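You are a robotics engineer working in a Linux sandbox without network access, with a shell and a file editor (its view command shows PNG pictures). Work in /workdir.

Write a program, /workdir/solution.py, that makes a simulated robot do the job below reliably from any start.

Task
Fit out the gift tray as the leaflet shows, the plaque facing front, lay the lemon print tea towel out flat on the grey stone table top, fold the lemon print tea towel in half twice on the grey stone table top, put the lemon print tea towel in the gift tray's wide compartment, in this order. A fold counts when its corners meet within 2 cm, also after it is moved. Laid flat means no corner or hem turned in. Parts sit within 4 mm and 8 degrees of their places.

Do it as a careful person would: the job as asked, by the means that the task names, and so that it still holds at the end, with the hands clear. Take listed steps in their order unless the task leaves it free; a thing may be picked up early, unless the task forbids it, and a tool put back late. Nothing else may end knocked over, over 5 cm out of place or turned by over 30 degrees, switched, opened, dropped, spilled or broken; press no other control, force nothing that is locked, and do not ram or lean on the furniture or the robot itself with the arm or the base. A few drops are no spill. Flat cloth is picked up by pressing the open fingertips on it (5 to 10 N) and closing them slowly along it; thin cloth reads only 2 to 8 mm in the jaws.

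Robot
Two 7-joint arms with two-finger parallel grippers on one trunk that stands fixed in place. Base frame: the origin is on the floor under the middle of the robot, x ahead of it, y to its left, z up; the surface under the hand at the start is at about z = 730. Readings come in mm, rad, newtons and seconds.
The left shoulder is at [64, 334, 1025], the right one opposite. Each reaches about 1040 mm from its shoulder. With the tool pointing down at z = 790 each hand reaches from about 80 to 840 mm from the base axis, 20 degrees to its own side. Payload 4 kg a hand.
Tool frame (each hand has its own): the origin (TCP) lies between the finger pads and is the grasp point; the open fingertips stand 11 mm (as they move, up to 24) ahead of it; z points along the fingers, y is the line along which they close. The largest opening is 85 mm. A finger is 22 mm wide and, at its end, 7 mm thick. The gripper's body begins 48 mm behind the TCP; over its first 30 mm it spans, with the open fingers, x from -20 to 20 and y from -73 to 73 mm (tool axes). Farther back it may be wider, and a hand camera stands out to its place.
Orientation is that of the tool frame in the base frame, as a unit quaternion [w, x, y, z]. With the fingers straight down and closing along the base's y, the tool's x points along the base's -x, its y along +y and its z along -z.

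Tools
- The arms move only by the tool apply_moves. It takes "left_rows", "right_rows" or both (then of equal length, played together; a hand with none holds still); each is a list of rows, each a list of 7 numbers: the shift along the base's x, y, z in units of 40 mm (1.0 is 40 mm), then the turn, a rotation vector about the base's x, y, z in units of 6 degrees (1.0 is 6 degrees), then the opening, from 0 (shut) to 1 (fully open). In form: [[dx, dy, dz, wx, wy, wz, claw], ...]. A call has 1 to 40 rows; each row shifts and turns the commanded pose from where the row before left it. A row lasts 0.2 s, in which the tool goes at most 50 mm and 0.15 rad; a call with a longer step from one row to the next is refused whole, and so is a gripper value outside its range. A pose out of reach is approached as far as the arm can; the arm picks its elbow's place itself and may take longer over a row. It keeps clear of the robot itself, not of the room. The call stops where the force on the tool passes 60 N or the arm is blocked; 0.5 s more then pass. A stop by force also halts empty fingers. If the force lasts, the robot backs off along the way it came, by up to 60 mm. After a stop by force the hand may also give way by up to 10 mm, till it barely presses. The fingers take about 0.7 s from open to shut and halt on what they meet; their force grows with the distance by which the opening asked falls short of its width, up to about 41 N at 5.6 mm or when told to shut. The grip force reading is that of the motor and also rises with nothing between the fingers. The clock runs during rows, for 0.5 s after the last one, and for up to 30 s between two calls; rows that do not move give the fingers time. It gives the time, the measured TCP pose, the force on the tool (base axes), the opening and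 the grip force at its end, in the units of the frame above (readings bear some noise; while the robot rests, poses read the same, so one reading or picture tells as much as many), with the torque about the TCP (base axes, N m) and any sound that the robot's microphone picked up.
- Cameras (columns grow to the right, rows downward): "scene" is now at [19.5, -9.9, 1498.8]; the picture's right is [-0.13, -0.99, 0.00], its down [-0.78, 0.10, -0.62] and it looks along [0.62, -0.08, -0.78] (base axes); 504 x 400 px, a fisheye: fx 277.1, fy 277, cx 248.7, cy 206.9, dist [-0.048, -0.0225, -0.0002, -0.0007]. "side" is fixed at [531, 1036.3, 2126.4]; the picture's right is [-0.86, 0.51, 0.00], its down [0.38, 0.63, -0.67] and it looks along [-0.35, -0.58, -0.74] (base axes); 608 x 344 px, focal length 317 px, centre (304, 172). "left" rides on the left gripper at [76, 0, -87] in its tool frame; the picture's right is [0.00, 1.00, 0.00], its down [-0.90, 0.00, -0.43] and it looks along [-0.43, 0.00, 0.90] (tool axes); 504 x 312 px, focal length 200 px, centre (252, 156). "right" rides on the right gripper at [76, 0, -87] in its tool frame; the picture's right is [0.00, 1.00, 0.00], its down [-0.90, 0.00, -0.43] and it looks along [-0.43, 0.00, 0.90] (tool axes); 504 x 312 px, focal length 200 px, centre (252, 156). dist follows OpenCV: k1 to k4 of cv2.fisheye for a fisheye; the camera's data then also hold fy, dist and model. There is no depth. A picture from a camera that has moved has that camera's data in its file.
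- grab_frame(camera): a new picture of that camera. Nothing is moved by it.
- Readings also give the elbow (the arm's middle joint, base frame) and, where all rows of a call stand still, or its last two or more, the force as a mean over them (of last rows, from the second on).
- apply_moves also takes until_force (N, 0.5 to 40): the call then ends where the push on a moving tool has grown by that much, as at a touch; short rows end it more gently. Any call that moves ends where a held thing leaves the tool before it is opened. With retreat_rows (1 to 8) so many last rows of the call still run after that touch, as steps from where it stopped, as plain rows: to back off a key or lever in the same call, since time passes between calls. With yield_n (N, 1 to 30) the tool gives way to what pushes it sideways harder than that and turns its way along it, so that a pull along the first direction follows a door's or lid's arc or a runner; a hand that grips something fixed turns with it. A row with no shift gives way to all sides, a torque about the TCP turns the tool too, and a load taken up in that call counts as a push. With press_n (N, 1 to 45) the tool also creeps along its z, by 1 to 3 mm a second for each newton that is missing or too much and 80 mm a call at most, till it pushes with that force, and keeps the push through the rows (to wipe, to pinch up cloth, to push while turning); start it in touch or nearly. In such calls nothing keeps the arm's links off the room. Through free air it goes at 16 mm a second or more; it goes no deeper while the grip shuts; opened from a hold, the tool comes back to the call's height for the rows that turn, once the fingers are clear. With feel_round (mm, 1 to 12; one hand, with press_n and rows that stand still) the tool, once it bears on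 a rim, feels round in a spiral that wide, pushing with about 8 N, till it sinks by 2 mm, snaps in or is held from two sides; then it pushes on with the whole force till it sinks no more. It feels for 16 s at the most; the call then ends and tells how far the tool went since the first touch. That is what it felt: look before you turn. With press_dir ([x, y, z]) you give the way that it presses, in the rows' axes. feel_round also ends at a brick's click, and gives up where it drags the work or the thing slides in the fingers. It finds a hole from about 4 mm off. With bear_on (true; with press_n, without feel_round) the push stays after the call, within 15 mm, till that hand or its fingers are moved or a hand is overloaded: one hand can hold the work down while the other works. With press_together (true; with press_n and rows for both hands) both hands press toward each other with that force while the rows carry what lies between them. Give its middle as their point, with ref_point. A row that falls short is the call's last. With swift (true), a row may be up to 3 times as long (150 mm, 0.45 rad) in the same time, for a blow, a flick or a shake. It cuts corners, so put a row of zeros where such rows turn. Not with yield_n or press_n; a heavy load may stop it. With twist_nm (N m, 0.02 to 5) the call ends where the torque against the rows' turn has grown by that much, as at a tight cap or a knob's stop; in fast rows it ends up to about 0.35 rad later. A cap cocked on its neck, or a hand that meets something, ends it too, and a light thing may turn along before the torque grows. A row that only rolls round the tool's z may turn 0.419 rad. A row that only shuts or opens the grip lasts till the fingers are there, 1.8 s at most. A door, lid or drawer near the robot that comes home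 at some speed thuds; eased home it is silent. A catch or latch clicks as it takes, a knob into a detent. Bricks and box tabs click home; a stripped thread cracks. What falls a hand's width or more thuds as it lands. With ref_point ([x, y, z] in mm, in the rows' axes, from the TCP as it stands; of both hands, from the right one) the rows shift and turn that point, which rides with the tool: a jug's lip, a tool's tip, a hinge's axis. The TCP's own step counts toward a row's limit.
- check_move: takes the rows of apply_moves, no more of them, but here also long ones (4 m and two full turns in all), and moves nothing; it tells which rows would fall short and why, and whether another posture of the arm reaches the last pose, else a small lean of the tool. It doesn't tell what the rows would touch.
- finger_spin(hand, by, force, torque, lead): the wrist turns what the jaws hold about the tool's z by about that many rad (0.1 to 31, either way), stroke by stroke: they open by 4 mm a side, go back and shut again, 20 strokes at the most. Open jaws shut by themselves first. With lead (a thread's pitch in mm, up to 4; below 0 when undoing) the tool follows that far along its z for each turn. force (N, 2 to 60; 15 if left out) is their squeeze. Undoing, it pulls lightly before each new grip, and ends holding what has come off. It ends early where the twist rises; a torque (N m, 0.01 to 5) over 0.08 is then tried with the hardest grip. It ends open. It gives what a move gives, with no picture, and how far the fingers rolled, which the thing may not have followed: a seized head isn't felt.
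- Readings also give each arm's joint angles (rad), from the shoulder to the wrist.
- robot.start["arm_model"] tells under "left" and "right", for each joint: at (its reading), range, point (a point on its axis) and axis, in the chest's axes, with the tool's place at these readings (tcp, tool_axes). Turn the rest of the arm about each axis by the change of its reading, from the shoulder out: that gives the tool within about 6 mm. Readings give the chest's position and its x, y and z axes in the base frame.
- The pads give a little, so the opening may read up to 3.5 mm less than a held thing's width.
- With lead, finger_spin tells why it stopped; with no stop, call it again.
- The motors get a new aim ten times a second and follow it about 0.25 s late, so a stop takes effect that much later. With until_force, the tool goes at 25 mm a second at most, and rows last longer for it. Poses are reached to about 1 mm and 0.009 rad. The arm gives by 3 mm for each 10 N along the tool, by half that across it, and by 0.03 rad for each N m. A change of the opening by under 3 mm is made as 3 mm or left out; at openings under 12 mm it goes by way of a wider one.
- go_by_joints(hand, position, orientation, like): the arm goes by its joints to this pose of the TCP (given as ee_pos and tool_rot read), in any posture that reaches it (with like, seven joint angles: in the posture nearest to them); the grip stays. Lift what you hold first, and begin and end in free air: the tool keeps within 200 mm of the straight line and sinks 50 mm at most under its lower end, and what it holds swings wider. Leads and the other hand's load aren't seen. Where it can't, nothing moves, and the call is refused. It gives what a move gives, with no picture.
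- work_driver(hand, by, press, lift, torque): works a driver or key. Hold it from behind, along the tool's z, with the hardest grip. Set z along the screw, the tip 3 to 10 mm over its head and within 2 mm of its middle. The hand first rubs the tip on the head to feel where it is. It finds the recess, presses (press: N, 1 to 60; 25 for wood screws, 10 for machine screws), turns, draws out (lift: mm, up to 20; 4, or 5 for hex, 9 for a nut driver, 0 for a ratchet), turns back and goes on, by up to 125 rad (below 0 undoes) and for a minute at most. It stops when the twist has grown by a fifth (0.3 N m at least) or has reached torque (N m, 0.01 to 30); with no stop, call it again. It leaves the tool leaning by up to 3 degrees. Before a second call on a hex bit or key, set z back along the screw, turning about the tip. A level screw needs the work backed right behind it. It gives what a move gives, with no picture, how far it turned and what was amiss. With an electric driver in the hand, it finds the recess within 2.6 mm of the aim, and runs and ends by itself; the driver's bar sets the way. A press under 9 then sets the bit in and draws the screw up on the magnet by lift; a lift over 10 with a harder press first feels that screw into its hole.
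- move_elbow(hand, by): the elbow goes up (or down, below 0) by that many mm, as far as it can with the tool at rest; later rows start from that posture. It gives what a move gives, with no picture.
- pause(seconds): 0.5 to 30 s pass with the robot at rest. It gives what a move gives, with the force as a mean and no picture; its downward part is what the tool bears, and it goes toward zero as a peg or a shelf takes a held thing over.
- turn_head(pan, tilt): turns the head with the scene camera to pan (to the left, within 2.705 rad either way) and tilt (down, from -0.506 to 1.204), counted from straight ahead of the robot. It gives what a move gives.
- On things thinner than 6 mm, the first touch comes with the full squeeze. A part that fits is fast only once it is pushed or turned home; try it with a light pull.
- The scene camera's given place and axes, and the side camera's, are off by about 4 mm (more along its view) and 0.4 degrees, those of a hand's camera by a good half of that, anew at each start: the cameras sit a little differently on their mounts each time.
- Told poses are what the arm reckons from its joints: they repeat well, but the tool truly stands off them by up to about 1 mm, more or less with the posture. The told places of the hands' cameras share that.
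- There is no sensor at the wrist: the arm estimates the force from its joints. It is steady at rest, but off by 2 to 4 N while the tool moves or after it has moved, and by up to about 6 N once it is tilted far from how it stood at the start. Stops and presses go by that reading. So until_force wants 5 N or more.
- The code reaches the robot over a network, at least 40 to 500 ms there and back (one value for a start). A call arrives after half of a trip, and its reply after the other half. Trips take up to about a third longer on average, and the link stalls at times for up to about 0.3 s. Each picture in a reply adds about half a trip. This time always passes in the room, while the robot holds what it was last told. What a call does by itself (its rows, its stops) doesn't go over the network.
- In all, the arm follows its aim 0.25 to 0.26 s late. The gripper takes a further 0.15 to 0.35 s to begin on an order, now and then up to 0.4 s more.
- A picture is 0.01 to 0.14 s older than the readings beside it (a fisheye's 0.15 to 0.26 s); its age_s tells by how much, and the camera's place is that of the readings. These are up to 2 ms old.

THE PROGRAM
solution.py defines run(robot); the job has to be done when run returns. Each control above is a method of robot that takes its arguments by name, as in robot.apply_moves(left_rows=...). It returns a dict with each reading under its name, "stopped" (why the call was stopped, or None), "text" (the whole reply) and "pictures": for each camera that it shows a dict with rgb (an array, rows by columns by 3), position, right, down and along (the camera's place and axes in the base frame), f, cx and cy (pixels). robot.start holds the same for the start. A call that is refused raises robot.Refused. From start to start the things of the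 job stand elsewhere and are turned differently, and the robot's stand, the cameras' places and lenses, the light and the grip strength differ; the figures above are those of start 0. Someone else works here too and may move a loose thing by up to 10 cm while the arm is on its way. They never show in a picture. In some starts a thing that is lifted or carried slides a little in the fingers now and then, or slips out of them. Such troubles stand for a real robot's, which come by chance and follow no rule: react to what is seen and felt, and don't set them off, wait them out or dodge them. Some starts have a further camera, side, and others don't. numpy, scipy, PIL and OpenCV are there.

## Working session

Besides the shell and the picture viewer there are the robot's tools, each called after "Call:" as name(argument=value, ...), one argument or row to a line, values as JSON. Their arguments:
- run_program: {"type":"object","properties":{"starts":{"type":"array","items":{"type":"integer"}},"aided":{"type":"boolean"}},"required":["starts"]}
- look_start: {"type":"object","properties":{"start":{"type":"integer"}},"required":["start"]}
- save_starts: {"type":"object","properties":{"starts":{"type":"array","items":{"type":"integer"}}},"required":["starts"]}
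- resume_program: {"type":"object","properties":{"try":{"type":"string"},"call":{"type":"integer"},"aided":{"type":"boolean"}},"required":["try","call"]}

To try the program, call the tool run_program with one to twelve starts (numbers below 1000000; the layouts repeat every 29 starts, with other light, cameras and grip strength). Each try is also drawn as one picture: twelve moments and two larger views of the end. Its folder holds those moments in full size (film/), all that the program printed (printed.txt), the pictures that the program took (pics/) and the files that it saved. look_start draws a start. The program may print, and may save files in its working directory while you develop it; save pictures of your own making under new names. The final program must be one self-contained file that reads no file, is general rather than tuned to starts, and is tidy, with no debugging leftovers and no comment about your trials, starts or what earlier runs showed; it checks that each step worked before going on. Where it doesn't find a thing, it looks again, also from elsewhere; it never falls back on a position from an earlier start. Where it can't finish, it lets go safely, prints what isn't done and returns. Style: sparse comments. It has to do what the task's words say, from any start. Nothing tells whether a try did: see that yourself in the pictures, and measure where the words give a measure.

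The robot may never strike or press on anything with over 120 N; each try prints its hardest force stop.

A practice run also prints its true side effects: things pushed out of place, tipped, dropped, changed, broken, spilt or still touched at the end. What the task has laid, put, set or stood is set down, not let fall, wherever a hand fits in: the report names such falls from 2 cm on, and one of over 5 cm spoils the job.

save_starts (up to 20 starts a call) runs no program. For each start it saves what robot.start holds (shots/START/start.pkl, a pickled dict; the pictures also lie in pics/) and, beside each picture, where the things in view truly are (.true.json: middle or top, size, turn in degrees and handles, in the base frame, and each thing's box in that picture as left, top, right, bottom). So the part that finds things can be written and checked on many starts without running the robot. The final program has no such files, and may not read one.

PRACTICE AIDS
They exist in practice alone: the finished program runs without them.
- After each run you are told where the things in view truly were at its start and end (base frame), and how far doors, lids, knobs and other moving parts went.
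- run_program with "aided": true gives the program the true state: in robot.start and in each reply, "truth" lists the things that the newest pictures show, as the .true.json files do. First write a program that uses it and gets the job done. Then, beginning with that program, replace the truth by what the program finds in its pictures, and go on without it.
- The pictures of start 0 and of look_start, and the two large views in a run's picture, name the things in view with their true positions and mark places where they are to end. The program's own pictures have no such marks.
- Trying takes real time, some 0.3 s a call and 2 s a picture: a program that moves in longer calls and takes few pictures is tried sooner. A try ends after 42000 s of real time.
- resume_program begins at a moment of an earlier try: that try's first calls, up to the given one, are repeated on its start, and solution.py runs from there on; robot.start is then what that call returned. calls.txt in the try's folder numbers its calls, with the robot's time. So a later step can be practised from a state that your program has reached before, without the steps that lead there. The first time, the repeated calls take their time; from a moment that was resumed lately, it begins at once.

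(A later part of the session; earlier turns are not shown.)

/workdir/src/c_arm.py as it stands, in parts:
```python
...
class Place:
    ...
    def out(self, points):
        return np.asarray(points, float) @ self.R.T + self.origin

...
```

Call:
run_program(
  starts=[169,170,171,172,173,174,175,176,177,178,179,180],
  aided=true,
)

```text
start 169: the program ran to its end; ended at 495 s after 231 calls; force stops 0; side effects: none; picture: runs/073_start169/film.png
truly, at the start (base frame, mm): wooden gift tray middle [415.0, -796.0, 748.0], turned -90.0 degrees; tray divider middle [389.0, -108.0, 761.0], turned -86.0 degrees; blue gift cup middle [447.0, 84.0, 749.0], turned 145.0 degrees; yellow gift cup middle [363.0, 83.0, 749.0], turned -161.0 degrees; green gift cup middle [290.0, 22.0, 764.0], turned -33.0 degrees; citrus candle middle [248.0, -54.0, 764.0], turned 1.0 degrees; gift plaque middle [505.0, -12.0, 768.0], turned -86.0 degrees; lemon print tea towel middle [344.0, -372.0, 747.0], its own corners [[426.0, -361.0, 731.0], [324.0, -251.0, 731.0], [281.0, -489.0, 731.0], [473.0, -464.0, 731.0]], 31% lying open; grey stone table top top [619.0, -378.0, 730.0], turned 94.0 degrees; gift tray's wide compartment top [415.0, -750.0, 736.0], turned -90.0 degrees; cup board middle [385.0, -49.0, 740.0], turned -86.0 degrees; gift tray leaflet middle [815.0, -593.0, 863.0], turned -90.0 degrees
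truly, at the end (base frame, mm): wooden gift tray middle [415.0, -795.0, 748.0], turned -90.0 degrees; tray divider middle [416.0, -851.0, 759.0], turned -90.0 degrees; blue gift cup middle [317.0, -897.0, 764.0], turned -45.0 degrees; yellow gift cup middle [375.0, -897.0, 764.0], turned 67.0 degrees; green gift cup middle [434.0, -897.0, 764.0], turned 21.0 degrees; citrus candle middle [491.0, -896.0, 765.0], turned -178.0 degrees; gift plaque middle [532.0, -895.0, 768.0], turned -90.0 degrees; lemon print tea towel middle [344.0, -372.0, 747.0], its own corners [[426.0, -361.0, 731.0], [324.0, -251.0, 731.0], [281.0, -489.0, 731.0], [473.0, -464.0, 731.0]], 31% lying open; grey stone table top top [619.0, -378.0, 730.0], turned 94.0 degrees; gift tray's wide compartment top [415.0, -749.0, 736.0], turned -90.0 degrees; folded blue t-shirt middle [546.0, 444.0, 781.0], turned -86.0 degrees; folded blue t-shirt middle [547.0, 439.0, 761.0], turned -85.0 degrees; terracotta tile middle [352.0, 439.0, 734.0], turned -86.0 degrees; folded blue t-shirt middle [545.0, 445.0, 740.0], turned -87.0 degrees

start 170: the program ran to its end; ended at 394 s after 190 calls; force stops 0; side effects: none; picture: runs/073_start170/film.png
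truly, at the start (base frame, mm): wooden gift tray middle [530.0, -739.0, 748.0], turned -81.0 degrees; tray divider middle [390.0, -92.0, 761.0], turned -76.0 degrees; blue gift cup middle [367.0, -37.0, 764.0], turned 100.0 degrees; yellow gift cup middle [355.0, 87.0, 749.0], turned 173.0 degrees; green gift cup middle [260.0, -42.0, 764.0], turned 141.0 degrees; citrus candle middle [431.0, -15.0, 764.0], turned -76.0 degrees; gift plaque middle [487.0, 23.0, 768.0], turned -76.0 degrees; lemon print tea towel middle [369.0, -321.0, 747.0], its own corners [[455.0, -302.0, 731.0], [334.0, -204.0, 731.0], [301.0, -451.0, 731.0], [530.0, -398.0, 731.0]], 35% lying open; grey stone table top top [644.0, -335.0, 730.0], turned 97.0 degrees; gift tray's wide compartment top [523.0, -693.0, 736.0], turned -81.0 degrees; cup board middle [376.0, -34.0, 740.0], turned -76.0 degrees
truly, at the end (base frame, mm): wooden gift tray middle [529.0, -739.0, 748.0], turned -81.0 degrees; tray divider middle [538.0, -793.0, 759.0], turned -81.0 degrees; blue gift cup middle [447.0, -853.0, 764.0], turned 79.0 degrees; yellow gift cup middle [504.0, -844.0, 764.0], turned -132.0 degrees; green gift cup middle [562.0, -836.0, 764.0], turned 87.0 degrees; citrus candle middle [620.0, -828.0, 765.0], turned 179.0 degrees; gift plaque middle [659.0, -822.0, 768.0], turned -81.0 degrees; lemon print tea towel middle [369.0, -321.0, 747.0], its own corners [[455.0, -302.0, 731.0], [334.0, -204.0, 731.0], [301.0, -451.0, 731.0], [530.0, -398.0, 731.0]], 35% lying open; grey stone table top top [644.0, -335.0, 730.0], turned 97.0 degrees; gift tray's wide compartment top [522.0, -693.0, 736.0], turned -81.0 degrees; folded blue t-shirt middle [534.0, 482.0, 781.0], turned -83.0 degrees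; folded blue t-shirt middle [536.0, 478.0, 761.0], turned -82.0 degrees; folded blue t-shirt middle [533.0, 484.0, 740.0], turned -85.0 degrees; terracotta tile middle [340.0, 470.0, 734.0], turned -83.0 degrees

start 171: the program ran to its end; ended at 365 s after 190 calls; force stops 0; side effects: none; picture: runs/073_start171/film.png
truly, at the start (base frame, mm): wooden gift tray middle [392.0, -834.0, 748.0], turned -88.0 degrees; tray divider middle [396.0, -130.0, 761.0], turned -77.0 degrees; blue gift cup middle [360.0, -77.0, 764.0], turned -97.0 degrees; yellow gift cup middle [323.0, -9.0, 764.0], turned 164.0 degrees; green gift cup middle [277.0, -109.0, 764.0], turned 107.0 degrees; citrus candle middle [435.0, -11.0, 764.0], turned 77.0 degrees; gift plaque middle [496.0, -17.0, 768.0], turned -77.0 degrees; lemon print tea towel middle [376.0, -494.0, 748.0], its own corners [[454.0, -462.0, 731.0], [320.0, -385.0, 731.0], [327.0, -635.0, 731.0], [471.0, -481.0, 736.0]], 30% lying open; grey stone table top top [579.0, -449.0, 730.0], turned 87.0 degrees; gift tray's wide compartment top [390.0, -788.0, 736.0], turned -88.0 degrees; cup board middle [383.0, -71.0, 740.0], turned -77.0 degrees; gift tray leaflet middle [764.0, -756.0, 863.0], turned -100.0 degrees
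truly, at the end (base frame, mm): wooden gift tray middle [392.0, -834.0, 748.0], turned -88.0 degrees; tray divider middle [395.0, -889.0, 759.0], turned -88.0 degrees; blue gift cup middle [298.0, -939.0, 764.0], turned -125.0 degrees; yellow gift cup middle [356.0, -937.0, 764.0], turned -155.0 degrees; green gift cup middle [414.0, -935.0, 764.0], turned -87.0 degrees; citrus candle middle [472.0, -931.0, 765.0], turned 44.0 degrees; gift plaque middle [512.0, -931.0, 768.0], turned -88.0 degrees; lemon print tea towel middle [376.0, -494.0, 748.0], its own corners [[454.0, -462.0, 731.0], [320.0, -385.0, 731.0], [327.0, -635.0, 731.0], [471.0, -481.0, 736.0]], 30% lying open; grey stone table top top [579.0, -449.0, 730.0], turned 87.0 degrees; gift tray's wide compartment top [391.0, -788.0, 736.0], turned -88.0 degrees; terracotta tile middle [410.0, 393.0, 734.0], turned -93.0 degrees; folded blue t-shirt middle [604.0, 375.0, 781.0], turned -93.0 degrees; folded blue t-shirt middle [604.0, 370.0, 761.0], turned -91.0 degrees; folded blue t-shirt middle [603.0, 376.0, 740.0], turned -94.0 degrees

start 172: the program ran to its end; ended at 549 s after 231 calls; force stops 0; side effects: none; picture: runs/073_start172/film.png
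truly, at the start (base frame, mm): wooden gift tray middle [491.0, -524.0, 748.0], turned -90.0 degrees; tray divider middle [404.0, 177.0, 761.0], turned -94.0 degrees; blue gift cup middle [345.0, 239.0, 764.0], turned -166.0 degrees; yellow gift cup middle [385.0, 365.0, 749.0], turned -2.0 degrees; green gift cup middle [273.0, 248.0, 764.0], turned 43.0 degrees; citrus candle middle [475.0, 238.0, 764.0], turned 23.0 degrees; gift plaque middle [532.0, 255.0, 768.0], turned -94.0 degrees; lemon print tea towel middle [437.0, -141.0, 748.0], its own corners [[517.0, -114.0, 731.0], [392.0, -20.0, 731.0], [409.0, -274.0, 731.0], [544.0, -132.0, 742.0]], 30% lying open; grey stone table top top [630.0, -94.0, 730.0], turned 92.0 degrees; gift tray's wide compartment top [491.0, -478.0, 736.0], turned -90.0 degrees; cup board middle [408.0, 237.0, 740.0], turned -94.0 degrees; gift tray leaflet middle [868.0, -356.0, 863.0], turned -101.0 degrees
truly, at the end (base frame, mm): wooden gift tray middle [490.0, -524.0, 748.0], turned -90.0 degrees; tray divider middle [490.0, -579.0, 759.0], turned -90.0 degrees; blue gift cup middle [392.0, -625.0, 764.0], turned -136.0 degrees; yellow gift cup middle [451.0, -625.0, 764.0], turned 180.0 degrees; green gift cup middle [509.0, -625.0, 764.0], turned 88.0 degrees; citrus candle middle [567.0, -625.0, 765.0], turned -21.0 degrees; gift plaque middle [606.0, -624.0, 768.0], turned -90.0 degrees; lemon print tea towel middle [437.0, -141.0, 748.0], its own corners [[517.0, -114.0, 731.0], [392.0, -20.0, 731.0], [409.0, -274.0, 731.0], [544.0, -132.0, 742.0]], 30% lying open; grey stone table top top [630.0, -94.0, 730.0], turned 92.0 degrees; gift tray's wide compartment top [490.0, -478.0, 736.0], turned -90.0 degrees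; folded blue t-shirt middle [588.0, 729.0, 781.0], turned -88.0 degrees; terracotta tile middle [393.0, 732.0, 734.0], turned -88.0 degrees; folded blue t-shirt middle [589.0, 724.0, 761.0], turned -87.0 degrees; folded blue t-shirt middle [587.0, 731.0, 740.0], turned -89.0 degrees

start 173: the program ran to its end; ended at 500 s after 247 calls; force stops 0; side effects: none; picture: runs/073_start173/film.png
truly, at the start (base frame, mm): wooden gift tray middle [455.0, -429.0, 748.0], turned -105.0 degrees; tray divider middle [406.0, 243.0, 761.0], turned -92.0 degrees; blue gift cup middle [356.0, 310.0, 764.0], turned -92.0 degrees; yellow gift cup middle [466.0, 381.0, 764.0], turned 21.0 degrees; green gift cup middle [344.0, 431.0, 749.0], turned -172.0 degrees; citrus candle middle [479.0, 282.0, 764.0], turned -4.0 degrees; gift plaque middle [531.0, 328.0, 768.0], turned -92.0 degrees; lemon print tea towel middle [381.0, 36.0, 749.0], its own corners [[472.0, 42.0, 731.0], [353.0, 150.0, 731.0], [330.0, -84.0, 731.0], [491.0, 27.0, 742.0]], 30% lying open; grey stone table top top [608.0, -48.0, 730.0], turned 88.0 degrees; gift tray's wide compartment top [467.0, -385.0, 736.0], turned -105.0 degrees; cup board middle [408.0, 303.0, 740.0], turned -92.0 degrees; gift tray leaflet middle [798.0, -391.0, 863.0], turned -82.0 degrees
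truly, at the end (base frame, mm): wooden gift tray middle [455.0, -430.0, 748.0], turned -105.0 degrees; tray divider middle [441.0, -483.0, 759.0], turned -105.0 degrees; blue gift cup middle [335.0, -502.0, 764.0], turned -61.0 degrees; yellow gift cup middle [391.0, -517.0, 764.0], turned 96.0 degrees; green gift cup middle [447.0, -532.0, 764.0], turned -48.0 degrees; citrus candle middle [504.0, -546.0, 765.0], turned 147.0 degrees; gift plaque middle [542.0, -557.0, 768.0], turned -104.0 degrees; lemon print tea towel middle [381.0, 36.0, 749.0], its own corners [[472.0, 42.0, 731.0], [353.0, 150.0, 731.0], [330.0, -84.0, 731.0], [491.0, 27.0, 742.0]], 30% lying open; grey stone table top top [608.0, -48.0, 730.0], turned 88.0 degrees; gift tray's wide compartment top [467.0, -385.0, 736.0], turned -105.0 degrees; folded blue t-shirt middle [618.0, 777.0, 781.0], turned -92.0 degrees; terracotta tile middle [424.0, 792.0, 734.0], turned -92.0 degrees; folded blue t-shirt middle [618.0, 771.0, 761.0], turned -90.0 degrees

start 174: the program ran to its end; ended at 424 s after 192 calls; force stops 0; side effects: none; picture: runs/073_start174/film.png
truly, at the start (base frame, mm): wooden gift tray middle [465.0, -780.0, 748.0], turned 173.0 degrees; tray divider middle [443.0, -98.0, 761.0], turned -68.0 degrees; blue gift cup middle [286.0, -14.0, 764.0], turned 73.0 degrees; yellow gift cup middle [380.0, 7.0, 764.0], turned 30.0 degrees; green gift cup middle [416.0, 103.0, 749.0], turned -119.0 degrees; citrus candle middle [472.0, 3.0, 764.0], turned 39.0 degrees; gift plaque middle [522.0, 30.0, 768.0], turned -68.0 degrees; lemon print tea towel middle [443.0, -405.0, 748.0], its own corners [[508.0, -369.0, 731.0], [385.0, -299.0, 731.0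], [418.0, -552.0, 731.0], [574.0, -447.0, 731.0]], 32% lying open; grey stone table top top [634.0, -362.0, 730.0], turned 91.0 degrees; gift tray's wide compartment top [511.0, -786.0, 736.0], turned 173.0 degrees; cup board middle [420.0, -42.0, 740.0], turned -68.0 degrees
truly, at the end (base frame, mm): wooden gift tray middle [465.0, -780.0, 748.0], turned 173.0 degrees; tray divider middle [410.0, -772.0, 759.0], turned 173.0 degrees; blue gift cup middle [377.0, -670.0, 764.0], turned -54.0 degrees; yellow gift cup middle [370.0, -728.0, 764.0], turned -113.0 degrees; green gift cup middle [363.0, -785.0, 764.0], turned -125.0 degrees; citrus candle middle [355.0, -843.0, 765.0], turned -73.0 degrees; gift plaque middle [350.0, -882.0, 768.0], turned 173.0 degrees; lemon print tea towel middle [443.0, -405.0, 748.0], its own corners [[508.0, -369.0, 731.0], [385.0, -299.0, 731.0], [418.0, -552.0, 731.0], [574.0, -447.0, 731.0]], 32% lying open; grey stone table top top [634.0, -362.0, 730.0], turned 91.0 degrees; gift tray's wide compartment top [511.0, -786.0, 736.0], turned 173.0 degrees; terracotta tile middle [414.0, 469.0, 734.0], turned -89.0 degrees; folded blue t-shirt middle [608.0, 462.0, 781.0], turned -89.0 degrees; folded blue t-shirt middle [609.0, 457.0, 761.0], turned -88.0 degrees; folded blue t-shirt middle [607.0, 463.0, 740.0], turned -90.0 degrees

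start 175: the program ran to its end; ended at 480 s after 264 calls; force stops 0; side effects: none; picture: runs/073_start175/film.png
truly, at the start (base frame, mm): wooden gift tray middle [509.0, -490.0, 748.0], turned 166.0 degrees; tray divider middle [460.0, 176.0, 761.0], turned -71.0 degrees; blue gift cup middle [479.0, 233.0, 764.0], turned 126.0 degrees; yellow gift cup middle [493.0, 328.0, 764.0], turned -86.0 degrees; green gift cup middle [313.0, 215.0, 764.0], turned -147.0 degrees; citrus candle middle [374.0, 284.0, 764.0], turned -24.0 degrees; gift plaque middle [546.0, 300.0, 768.0], turned -71.0 degrees; lemon print tea towel middle [486.0, -84.0, 749.0], its own corners [[571.0, -56.0, 731.0], [427.0, 23.0, 731.0], [437.0, -220.0, 731.0], [622.0, -195.0, 732.0]], 34% lying open; grey stone table top top [637.0, -68.0, 730.0], turned 93.0 degrees; gift tray's wide compartment top [554.0, -501.0, 736.0], turned 166.0 degrees; cup board middle [440.0, 233.0, 740.0], turned -71.0 degrees; gift tray leaflet middle [826.0, -336.0, 863.0], turned -80.0 degrees
truly, at the end (base frame, mm): wooden gift tray middle [509.0, -490.0, 748.0], turned 166.0 degrees; tray divider middle [456.0, -478.0, 759.0], turned 166.0 degrees; blue gift cup middle [434.0, -372.0, 764.0], turned 171.0 degrees; yellow gift cup middle [421.0, -428.0, 764.0], turned 111.0 degrees; green gift cup middle [407.0, -484.0, 764.0], turned 60.0 degrees; citrus candle middle [393.0, -542.0, 765.0], turned 38.0 degrees; gift plaque middle [384.0, -579.0, 768.0], turned 167.0 degrees; lemon print tea towel middle [486.0, -84.0, 749.0], its own corners [[571.0, -56.0, 731.0], [427.0, 23.0, 731.0], [437.0, -220.0, 731.0], [622.0, -195.0, 732.0]], 34% lying open; grey stone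 table top top [637.0, -68.0, 730.0], turned 93.0 degrees; gift tray's wide compartment top [554.0, -501.0, 736.0], turned 166.0 degrees; folded blue t-shirt middle [584.0, 754.0, 781.0], turned -87.0 degrees; terracotta tile middle [389.0, 755.0, 734.0], turned -87.0 degrees; folded blue t-shirt middle [585.0, 749.0, 761.0], turned -86.0 degrees; folded blue t-shirt middle [583.0, 756.0, 740.0], turned -89.0 degrees

start 176: the program ran to its end; ended at 367 s after 180 calls; force stops 0; side effects: none; picture: runs/073_start176/film.png
truly, at the start (base frame, mm): wooden gift tray middle [389.0, -768.0, 748.0], turned -135.0 degrees; tray divider middle [394.0, -104.0, 761.0], turned -88.0 degrees; blue gift cup middle [383.0, 12.0, 764.0], turned 44.0 degrees; yellow gift cup middle [449.0, 90.0, 749.0], turned -6.0 degrees; green gift cup middle [276.0, -43.0, 764.0], turned 106.0 degrees; citrus candle middle [266.0, 20.0, 764.0], turned 86.0 degrees; gift plaque middle [513.0, -12.0, 768.0], turned -88.0 degrees; lemon print tea towel middle [326.0, -365.0, 749.0], its own corners [[411.0, -352.0, 731.0], [287.0, -250.0, 731.0], [251.0, -497.0, 731.0], [450.0, -412.0, 732.0]], 31% lying open; grey stone table top top [584.0, -386.0, 730.0], turned 86.0 degrees; gift tray's wide compartment top [422.0, -735.0, 736.0], turned -135.0 degrees; cup board middle [392.0, -44.0, 740.0], turned -88.0 degrees; gift tray leaflet middle [817.0, -640.0, 863.0], turned -93.0 degrees
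truly, at the end (base frame, mm): wooden gift tray middle [390.0, -769.0, 748.0], turned -135.0 degrees; tray divider middle [352.0, -808.0, 759.0], turned -135.0 degrees; blue gift cup middle [249.0, -772.0, 764.0], turned -25.0 degrees; yellow gift cup middle [290.0, -812.0, 764.0], turned -21.0 degrees; green gift cup middle [332.0, -853.0, 764.0], turned 29.0 degrees; citrus candle middle [374.0, -894.0, 765.0], turned -27.0 degrees; gift plaque middle [402.0, -922.0, 768.0], turned -135.0 degrees; lemon print tea towel middle [326.0, -365.0, 749.0], its own corners [[411.0, -352.0, 731.0], [287.0, -250.0, 731.0], [251.0, -497.0, 731.0], [450.0, -412.0, 732.0]], 31% lying open; grey stone table top top [584.0, -386.0, 730.0], turned 86.0 degrees; gift tray's wide compartment top [422.0, -736.0, 736.0], turned -135.0 degrees; terracotta tile middle [434.0, 460.0, 734.0], turned -94.0 degrees; folded blue t-shirt middle [627.0, 437.0, 781.0], turned -94.0 degrees; folded blue t-shirt middle [628.0, 432.0, 761.0], turned -93.0 degrees; folded blue t-shirt middle [626.0, 438.0, 740.0], turned -95.0 degrees

start 177: the program ran to its end; ended at 445 s after 192 calls; force stops 0; side effects: none; picture: runs/073_start177/film.png
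truly, at the start (base frame, mm): wooden gift tray middle [456.0, -607.0, 748.0], turned -91.0 degrees; tray divider middle [401.0, 90.0, 761.0], turned -85.0 degrees; blue gift cup middle [314.0, 125.0, 764.0], turned 125.0 degrees; yellow gift cup middle [397.0, 170.0, 764.0], turned 170.0 degrees; green gift cup middle [316.0, 201.0, 764.0], turned 10.0 degrees; citrus candle middle [467.0, 200.0, 764.0], turned -147.0 degrees; gift plaque middle [514.0, 189.0, 768.0], turned -85.0 degrees; lemon print tea towel middle [406.0, -251.0, 749.0], its own corners [[484.0, -201.0, 731.0], [350.0, -149.0, 731.0], [387.0, -391.0, 731.0], [544.0, -302.0, 731.0]], 30% lying open; grey stone table top top [636.0, -174.0, 730.0], turned 95.0 degrees; gift tray's wide compartment top [457.0, -561.0, 736.0], turned -91.0 degrees; cup board middle [395.0, 150.0, 740.0], turned -85.0 degrees; gift tray leaflet middle [850.0, -500.0, 863.0], turned -74.0 degrees
truly, at the end (base frame, mm): wooden gift tray middle [456.0, -607.0, 748.0], turned -90.0 degrees; tray divider middle [455.0, -661.0, 759.0], turned -90.0 degrees; blue gift cup middle [357.0, -707.0, 764.0], turned 95.0 degrees; yellow gift cup middle [415.0, -707.0, 764.0], turned 140.0 degrees; green gift cup middle [473.0, -707.0, 764.0], turned -6.0 degrees; citrus candle middle [532.0, -709.0, 765.0], turned -160.0 degrees; gift plaque middle [571.0, -708.0, 768.0], turned -91.0 degrees; lemon print tea towel middle [406.0, -251.0, 749.0], its own corners [[484.0, -201.0, 731.0], [350.0, -149.0, 731.0], [387.0, -391.0, 731.0], [544.0, -302.0, 731.0]], 30% lying open; grey stone table top top [636.0, -174.0, 730.0], turned 95.0 degrees; gift tray's wide compartment top [456.0, -561.0, 736.0], turned -90.0 degrees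; folded blue t-shirt middle [546.0, 646.0, 781.0], turned -85.0 degrees; folded blue t-shirt middle [547.0, 641.0, 761.0], turned -83.0 degrees; terracotta tile middle [351.0, 637.0, 734.0], turned -85.0 degrees; folded blue t-shirt middle [545.0, 647.0, 740.0], turned -86.0 degrees

start 178: the program ran to its end; ended at 396 s after 208 calls; force stops 0; side effects: none; picture: runs/073_start178/film.png
truly, at the start (base frame, mm): wooden gift tray middle [434.0, -818.0, 748.0], turned -79.0 degrees; tray divider middle [381.0, -124.0, 761.0], turned -86.0 degrees; blue gift cup middle [287.0, -85.0, 764.0], turned 152.0 degrees; yellow gift cup middle [375.0, -9.0, 764.0], turned -86.0 degrees; green gift cup middle [359.0, -83.0, 764.0], turned -13.0 degrees; citrus candle middle [440.0, -36.0, 764.0], turned 73.0 degrees; gift plaque middle [496.0, -27.0, 768.0], turned -86.0 degrees; lemon print tea towel middle [402.0, -366.0, 748.0], its own corners [[497.0, -335.0, 731.0], [353.0, -253.0, 731.0], [379.0, -492.0, 731.0], [528.0, -391.0, 737.0]], 33% lying open; grey stone table top top [620.0, -394.0, 730.0], turned 94.0 degrees; gift tray's wide compartment top [425.0, -773.0, 736.0], turned -79.0 degrees; folded blue t-shirt middle [553.0, 428.0, 781.0], turned -86.0 degrees; folded blue t-shirt middle [554.0, 423.0, 761.0], turned -85.0 degrees; folded blue t-shirt middle [552.0, 429.0, 740.0], turned -88.0 degrees; terracotta tile middle [359.0, 425.0, 734.0], turned -86.0 degrees
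truly, at the end (base frame, mm): wooden gift tray middle [435.0, -818.0, 748.0], turned -80.0 degrees; tray divider middle [446.0, -872.0, 759.0], turned 100.0 degrees; blue gift cup middle [357.0, -934.0, 764.0], turned -167.0 degrees; yellow gift cup middle [414.0, -925.0, 764.0], turned 90.0 degrees; green gift cup middle [471.0, -914.0, 764.0], turned -67.0 degrees; citrus candle middle [527.0, -903.0, 765.0], turned 36.0 degrees; gift plaque middle [567.0, -896.0, 768.0], turned -79.0 degrees; lemon print tea towel middle [402.0, -366.0, 748.0], its own corners [[497.0, -335.0, 731.0], [353.0, -253.0, 731.0], [379.0, -492.0, 731.0], [528.0, -391.0, 737.0]], 33% lying open; grey stone table top top [620.0, -394.0, 730.0], turned 94.0 degrees; gift tray's wide compartment top [427.0, -773.0, 736.0], turned -80.0 degrees; folded blue t-shirt middle [553.0, 428.0, 781.0], turned -86.0 degrees; folded blue t-shirt middle [554.0, 423.0, 761.0], turned -85.0 degrees; terracotta tile middle [359.0, 425.0, 734.0], turned -86.0 degrees; folded blue t-shirt middle [552.0, 429.0, 740.0], turned -88.0 degrees

start 179: the program ran to its end; ended at 383 s after 182 calls; force stops 0; side effects: none; picture: runs/073_start179/film.png
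truly, at the start (base frame, mm): wooden gift tray middle [465.0, -684.0, 748.0], turned -99.0 degrees; tray divider middle [360.0, -27.0, 761.0], turned -110.0 degrees; blue gift cup middle [261.0, 62.0, 764.0], turned 110.0 degrees; yellow gift cup middle [401.0, 81.0, 764.0], turned -110.0 degrees; green gift cup middle [338.0, 116.0, 764.0], turned -124.0 degrees; citrus candle middle [427.0, 1.0, 764.0], turned -89.0 degrees; gift plaque middle [504.0, 15.0, 768.0], turned -110.0 degrees; lemon print tea towel middle [415.0, -247.0, 749.0], its own corners [[516.0, -219.0, 731.0], [368.0, -140.0, 731.0], [369.0, -377.0, 731.0], [537.0, -264.0, 733.0]], 28% lying open; grey stone table top top [611.0, -296.0, 730.0], turned 92.0 degrees; gift tray's wide compartment top [472.0, -639.0, 736.0], turned -99.0 degrees; cup board middle [380.0, 30.0, 740.0], turned -110.0 degrees
truly, at the end (base frame, mm): wooden gift tray middle [465.0, -684.0, 748.0], turned -99.0 degrees; tray divider middle [457.0, -738.0, 759.0], turned -99.0 degrees; blue gift cup middle [353.0, -769.0, 764.0], turned 71.0 degrees; yellow gift cup middle [410.0, -778.0, 764.0], turned -163.0 degrees; green gift cup middle [467.0, -786.0, 764.0], turned 167.0 degrees; citrus candle middle [526.0, -796.0, 765.0], turned -112.0 degrees; gift plaque middle [564.0, -801.0, 768.0], turned -99.0 degrees; lemon print tea towel middle [415.0, -247.0, 749.0], its own corners [[516.0, -219.0, 731.0], [368.0, -140.0, 731.0], [369.0, -377.0, 731.0], [537.0, -264.0, 733.0]], 28% lying open; grey stone table top top [611.0, -296.0, 730.0], turned 92.0 degrees; gift tray's wide compartment top [472.0, -639.0, 736.0], turned -99.0 degrees; folded blue t-shirt middle [561.0, 527.0, 781.0], turned -87.0 degrees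; folded blue t-shirt middle [562.0, 522.0, 761.0], turned -86.0 degrees; terracotta tile middle [367.0, 528.0, 734.0], turned -88.0 degrees; folded blue t-shirt middle [560.0, 528.0, 740.0], turned -89.0 degrees

start 180: the program ran to its end; ended at 402 s after 214 calls; force stops 0; side effects: none; picture: runs/073_start180/film.png
truly, at the start (base frame, mm): wooden gift tray middle [484.0, -496.0, 748.0], turned -77.0 degrees; tray divider middle [415.0, 179.0, 761.0], turned -91.0 degrees; blue gift cup middle [308.0, 246.0, 764.0], turned -123.0 degrees; yellow gift cup middle [436.0, 292.0, 764.0], turned -12.0 degrees; green gift cup middle [348.0, 322.0, 764.0], turned 38.0 degrees; citrus candle middle [486.0, 221.0, 764.0], turned 81.0 degrees; gift plaque middle [539.0, 264.0, 768.0], turned -91.0 degrees; lemon print tea towel middle [403.0, -143.0, 747.0], its own corners [[495.0, -118.0, 731.0], [357.0, -33.0, 731.0], [356.0, -269.0, 731.0], [539.0, -195.0, 731.0]], 30% lying open; grey stone table top top [631.0, -101.0, 730.0], turned 91.0 degrees; gift tray's wide compartment top [474.0, -451.0, 736.0], turned -77.0 degrees; cup board middle [417.0, 239.0, 740.0], turned -91.0 degrees; gift tray leaflet middle [839.0, -359.0, 863.0], turned -85.0 degrees
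truly, at the end (base frame, mm): wooden gift tray middle [483.0, -495.0, 748.0], turned -77.0 degrees; tray divider middle [495.0, -549.0, 759.0], turned -77.0 degrees; blue gift cup middle [410.0, -615.0, 764.0], turned -141.0 degrees; yellow gift cup middle [467.0, -603.0, 764.0], turned -104.0 degrees; green gift cup middle [523.0, -590.0, 764.0], turned -47.0 degrees; citrus candle middle [579.0, -577.0, 765.0], turned 105.0 degrees; gift plaque middle [619.0, -567.0, 768.0], turned -77.0 degrees; lemon print tea towel middle [403.0, -143.0, 747.0], its own corners [[495.0, -118.0, 731.0], [357.0, -33.0, 731.0], [356.0, -269.0, 731.0], [539.0, -195.0, 731.0]], 30% lying open; grey stone table top top [631.0, -101.0, 730.0], turned 91.0 degrees; gift tray's wide compartment top [473.0, -450.0, 736.0], turned -77.0 degrees; folded blue t-shirt middle [605.0, 723.0, 781.0], turned -89.0 degrees; terracotta tile middle [410.0, 730.0, 734.0], turned -89.0 degrees; folded blue t-shirt middle [605.0, 718.0, 761.0], turned -88.0 degrees; folded blue t-shirt middle [603.0, 725.0, 740.0], turned -90.0 degrees
```

```bash
cd /workdir; cat > tt.sh <<'EOF'
for d in runs/$1_start*; do echo "== ${d#*start}: $(grep -E 'TROUBLE|FAILED|DONE|Trace|Error|MISS|unconfirmed|stock|  !' $d/out.txt | sed 's/; the commanded.*//; s/stopped in row//' | cut -c1-110 | tr '\n' '|' | tr -s ' ')"; done
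EOF
chmod +x tt.sh; ./tt.sh 073
```

```text
== 169:  ! 54 ['right hand out of reach, approached as far as the arm can: row 21 (row 21: joint 6, 7 at its end (1 i|DONE c=231 r=650|
== 170:  ! 66 [' 5 (right hand): it sank and bears again, or is held from two sides|DONE c=190 r=569|
== 171: DONE c=190 r=459|
== 172: DONE c=231 r=700|
== 173:  ! 126 [' 5 (right hand): it sank and bears again, or is held from two sides|DONE c=247 r=615|
== 174: DONE c=192 r=555|
== 175:  ! 38 [' 5 (right hand): the held thing left the tool| TROUBLE ing slips out of the fingers c38 [231.0, 160.0, 151.0] 0.0|stock ['blue cup']| unconfirmed 0.31 [1.9, 4.9, 0.0] true [-0.1, -0.9, 0.0]| TROUBLE plaque does not sit right c114 [210.0, -261.0, 132.0] 85.1|stock ['blue cup']|stock ['blue cup']|stock ['blue cup']|stock ['blue cup']| unconfirmed 0.00 [-3.5, -6.0, 0.0] true [257.2, 287.2, 14.7] tilt0/79| TROUBLE blue cup is not where it was c206 [-2.0, 20.0, 69.0] 63.2|DONE c=264 r=628|
== 176: DONE c=180 r=462|
== 177: stock ['blue cup']|DONE c=192 r=569|
== 178:  ! 69 [' 5 (right hand): it sank and bears again, or is held from two sides|DONE c=208 r=564|
== 179:  ! 40 [' 5 (right hand): it sank and bears again, or is held from two sides|DONE c=182 r=477|
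== 180: stock ['blue cup']| ! 99 [' 5 (right hand): it sank and bears again, or is held from two sides|DONE c=214 r=528|
```

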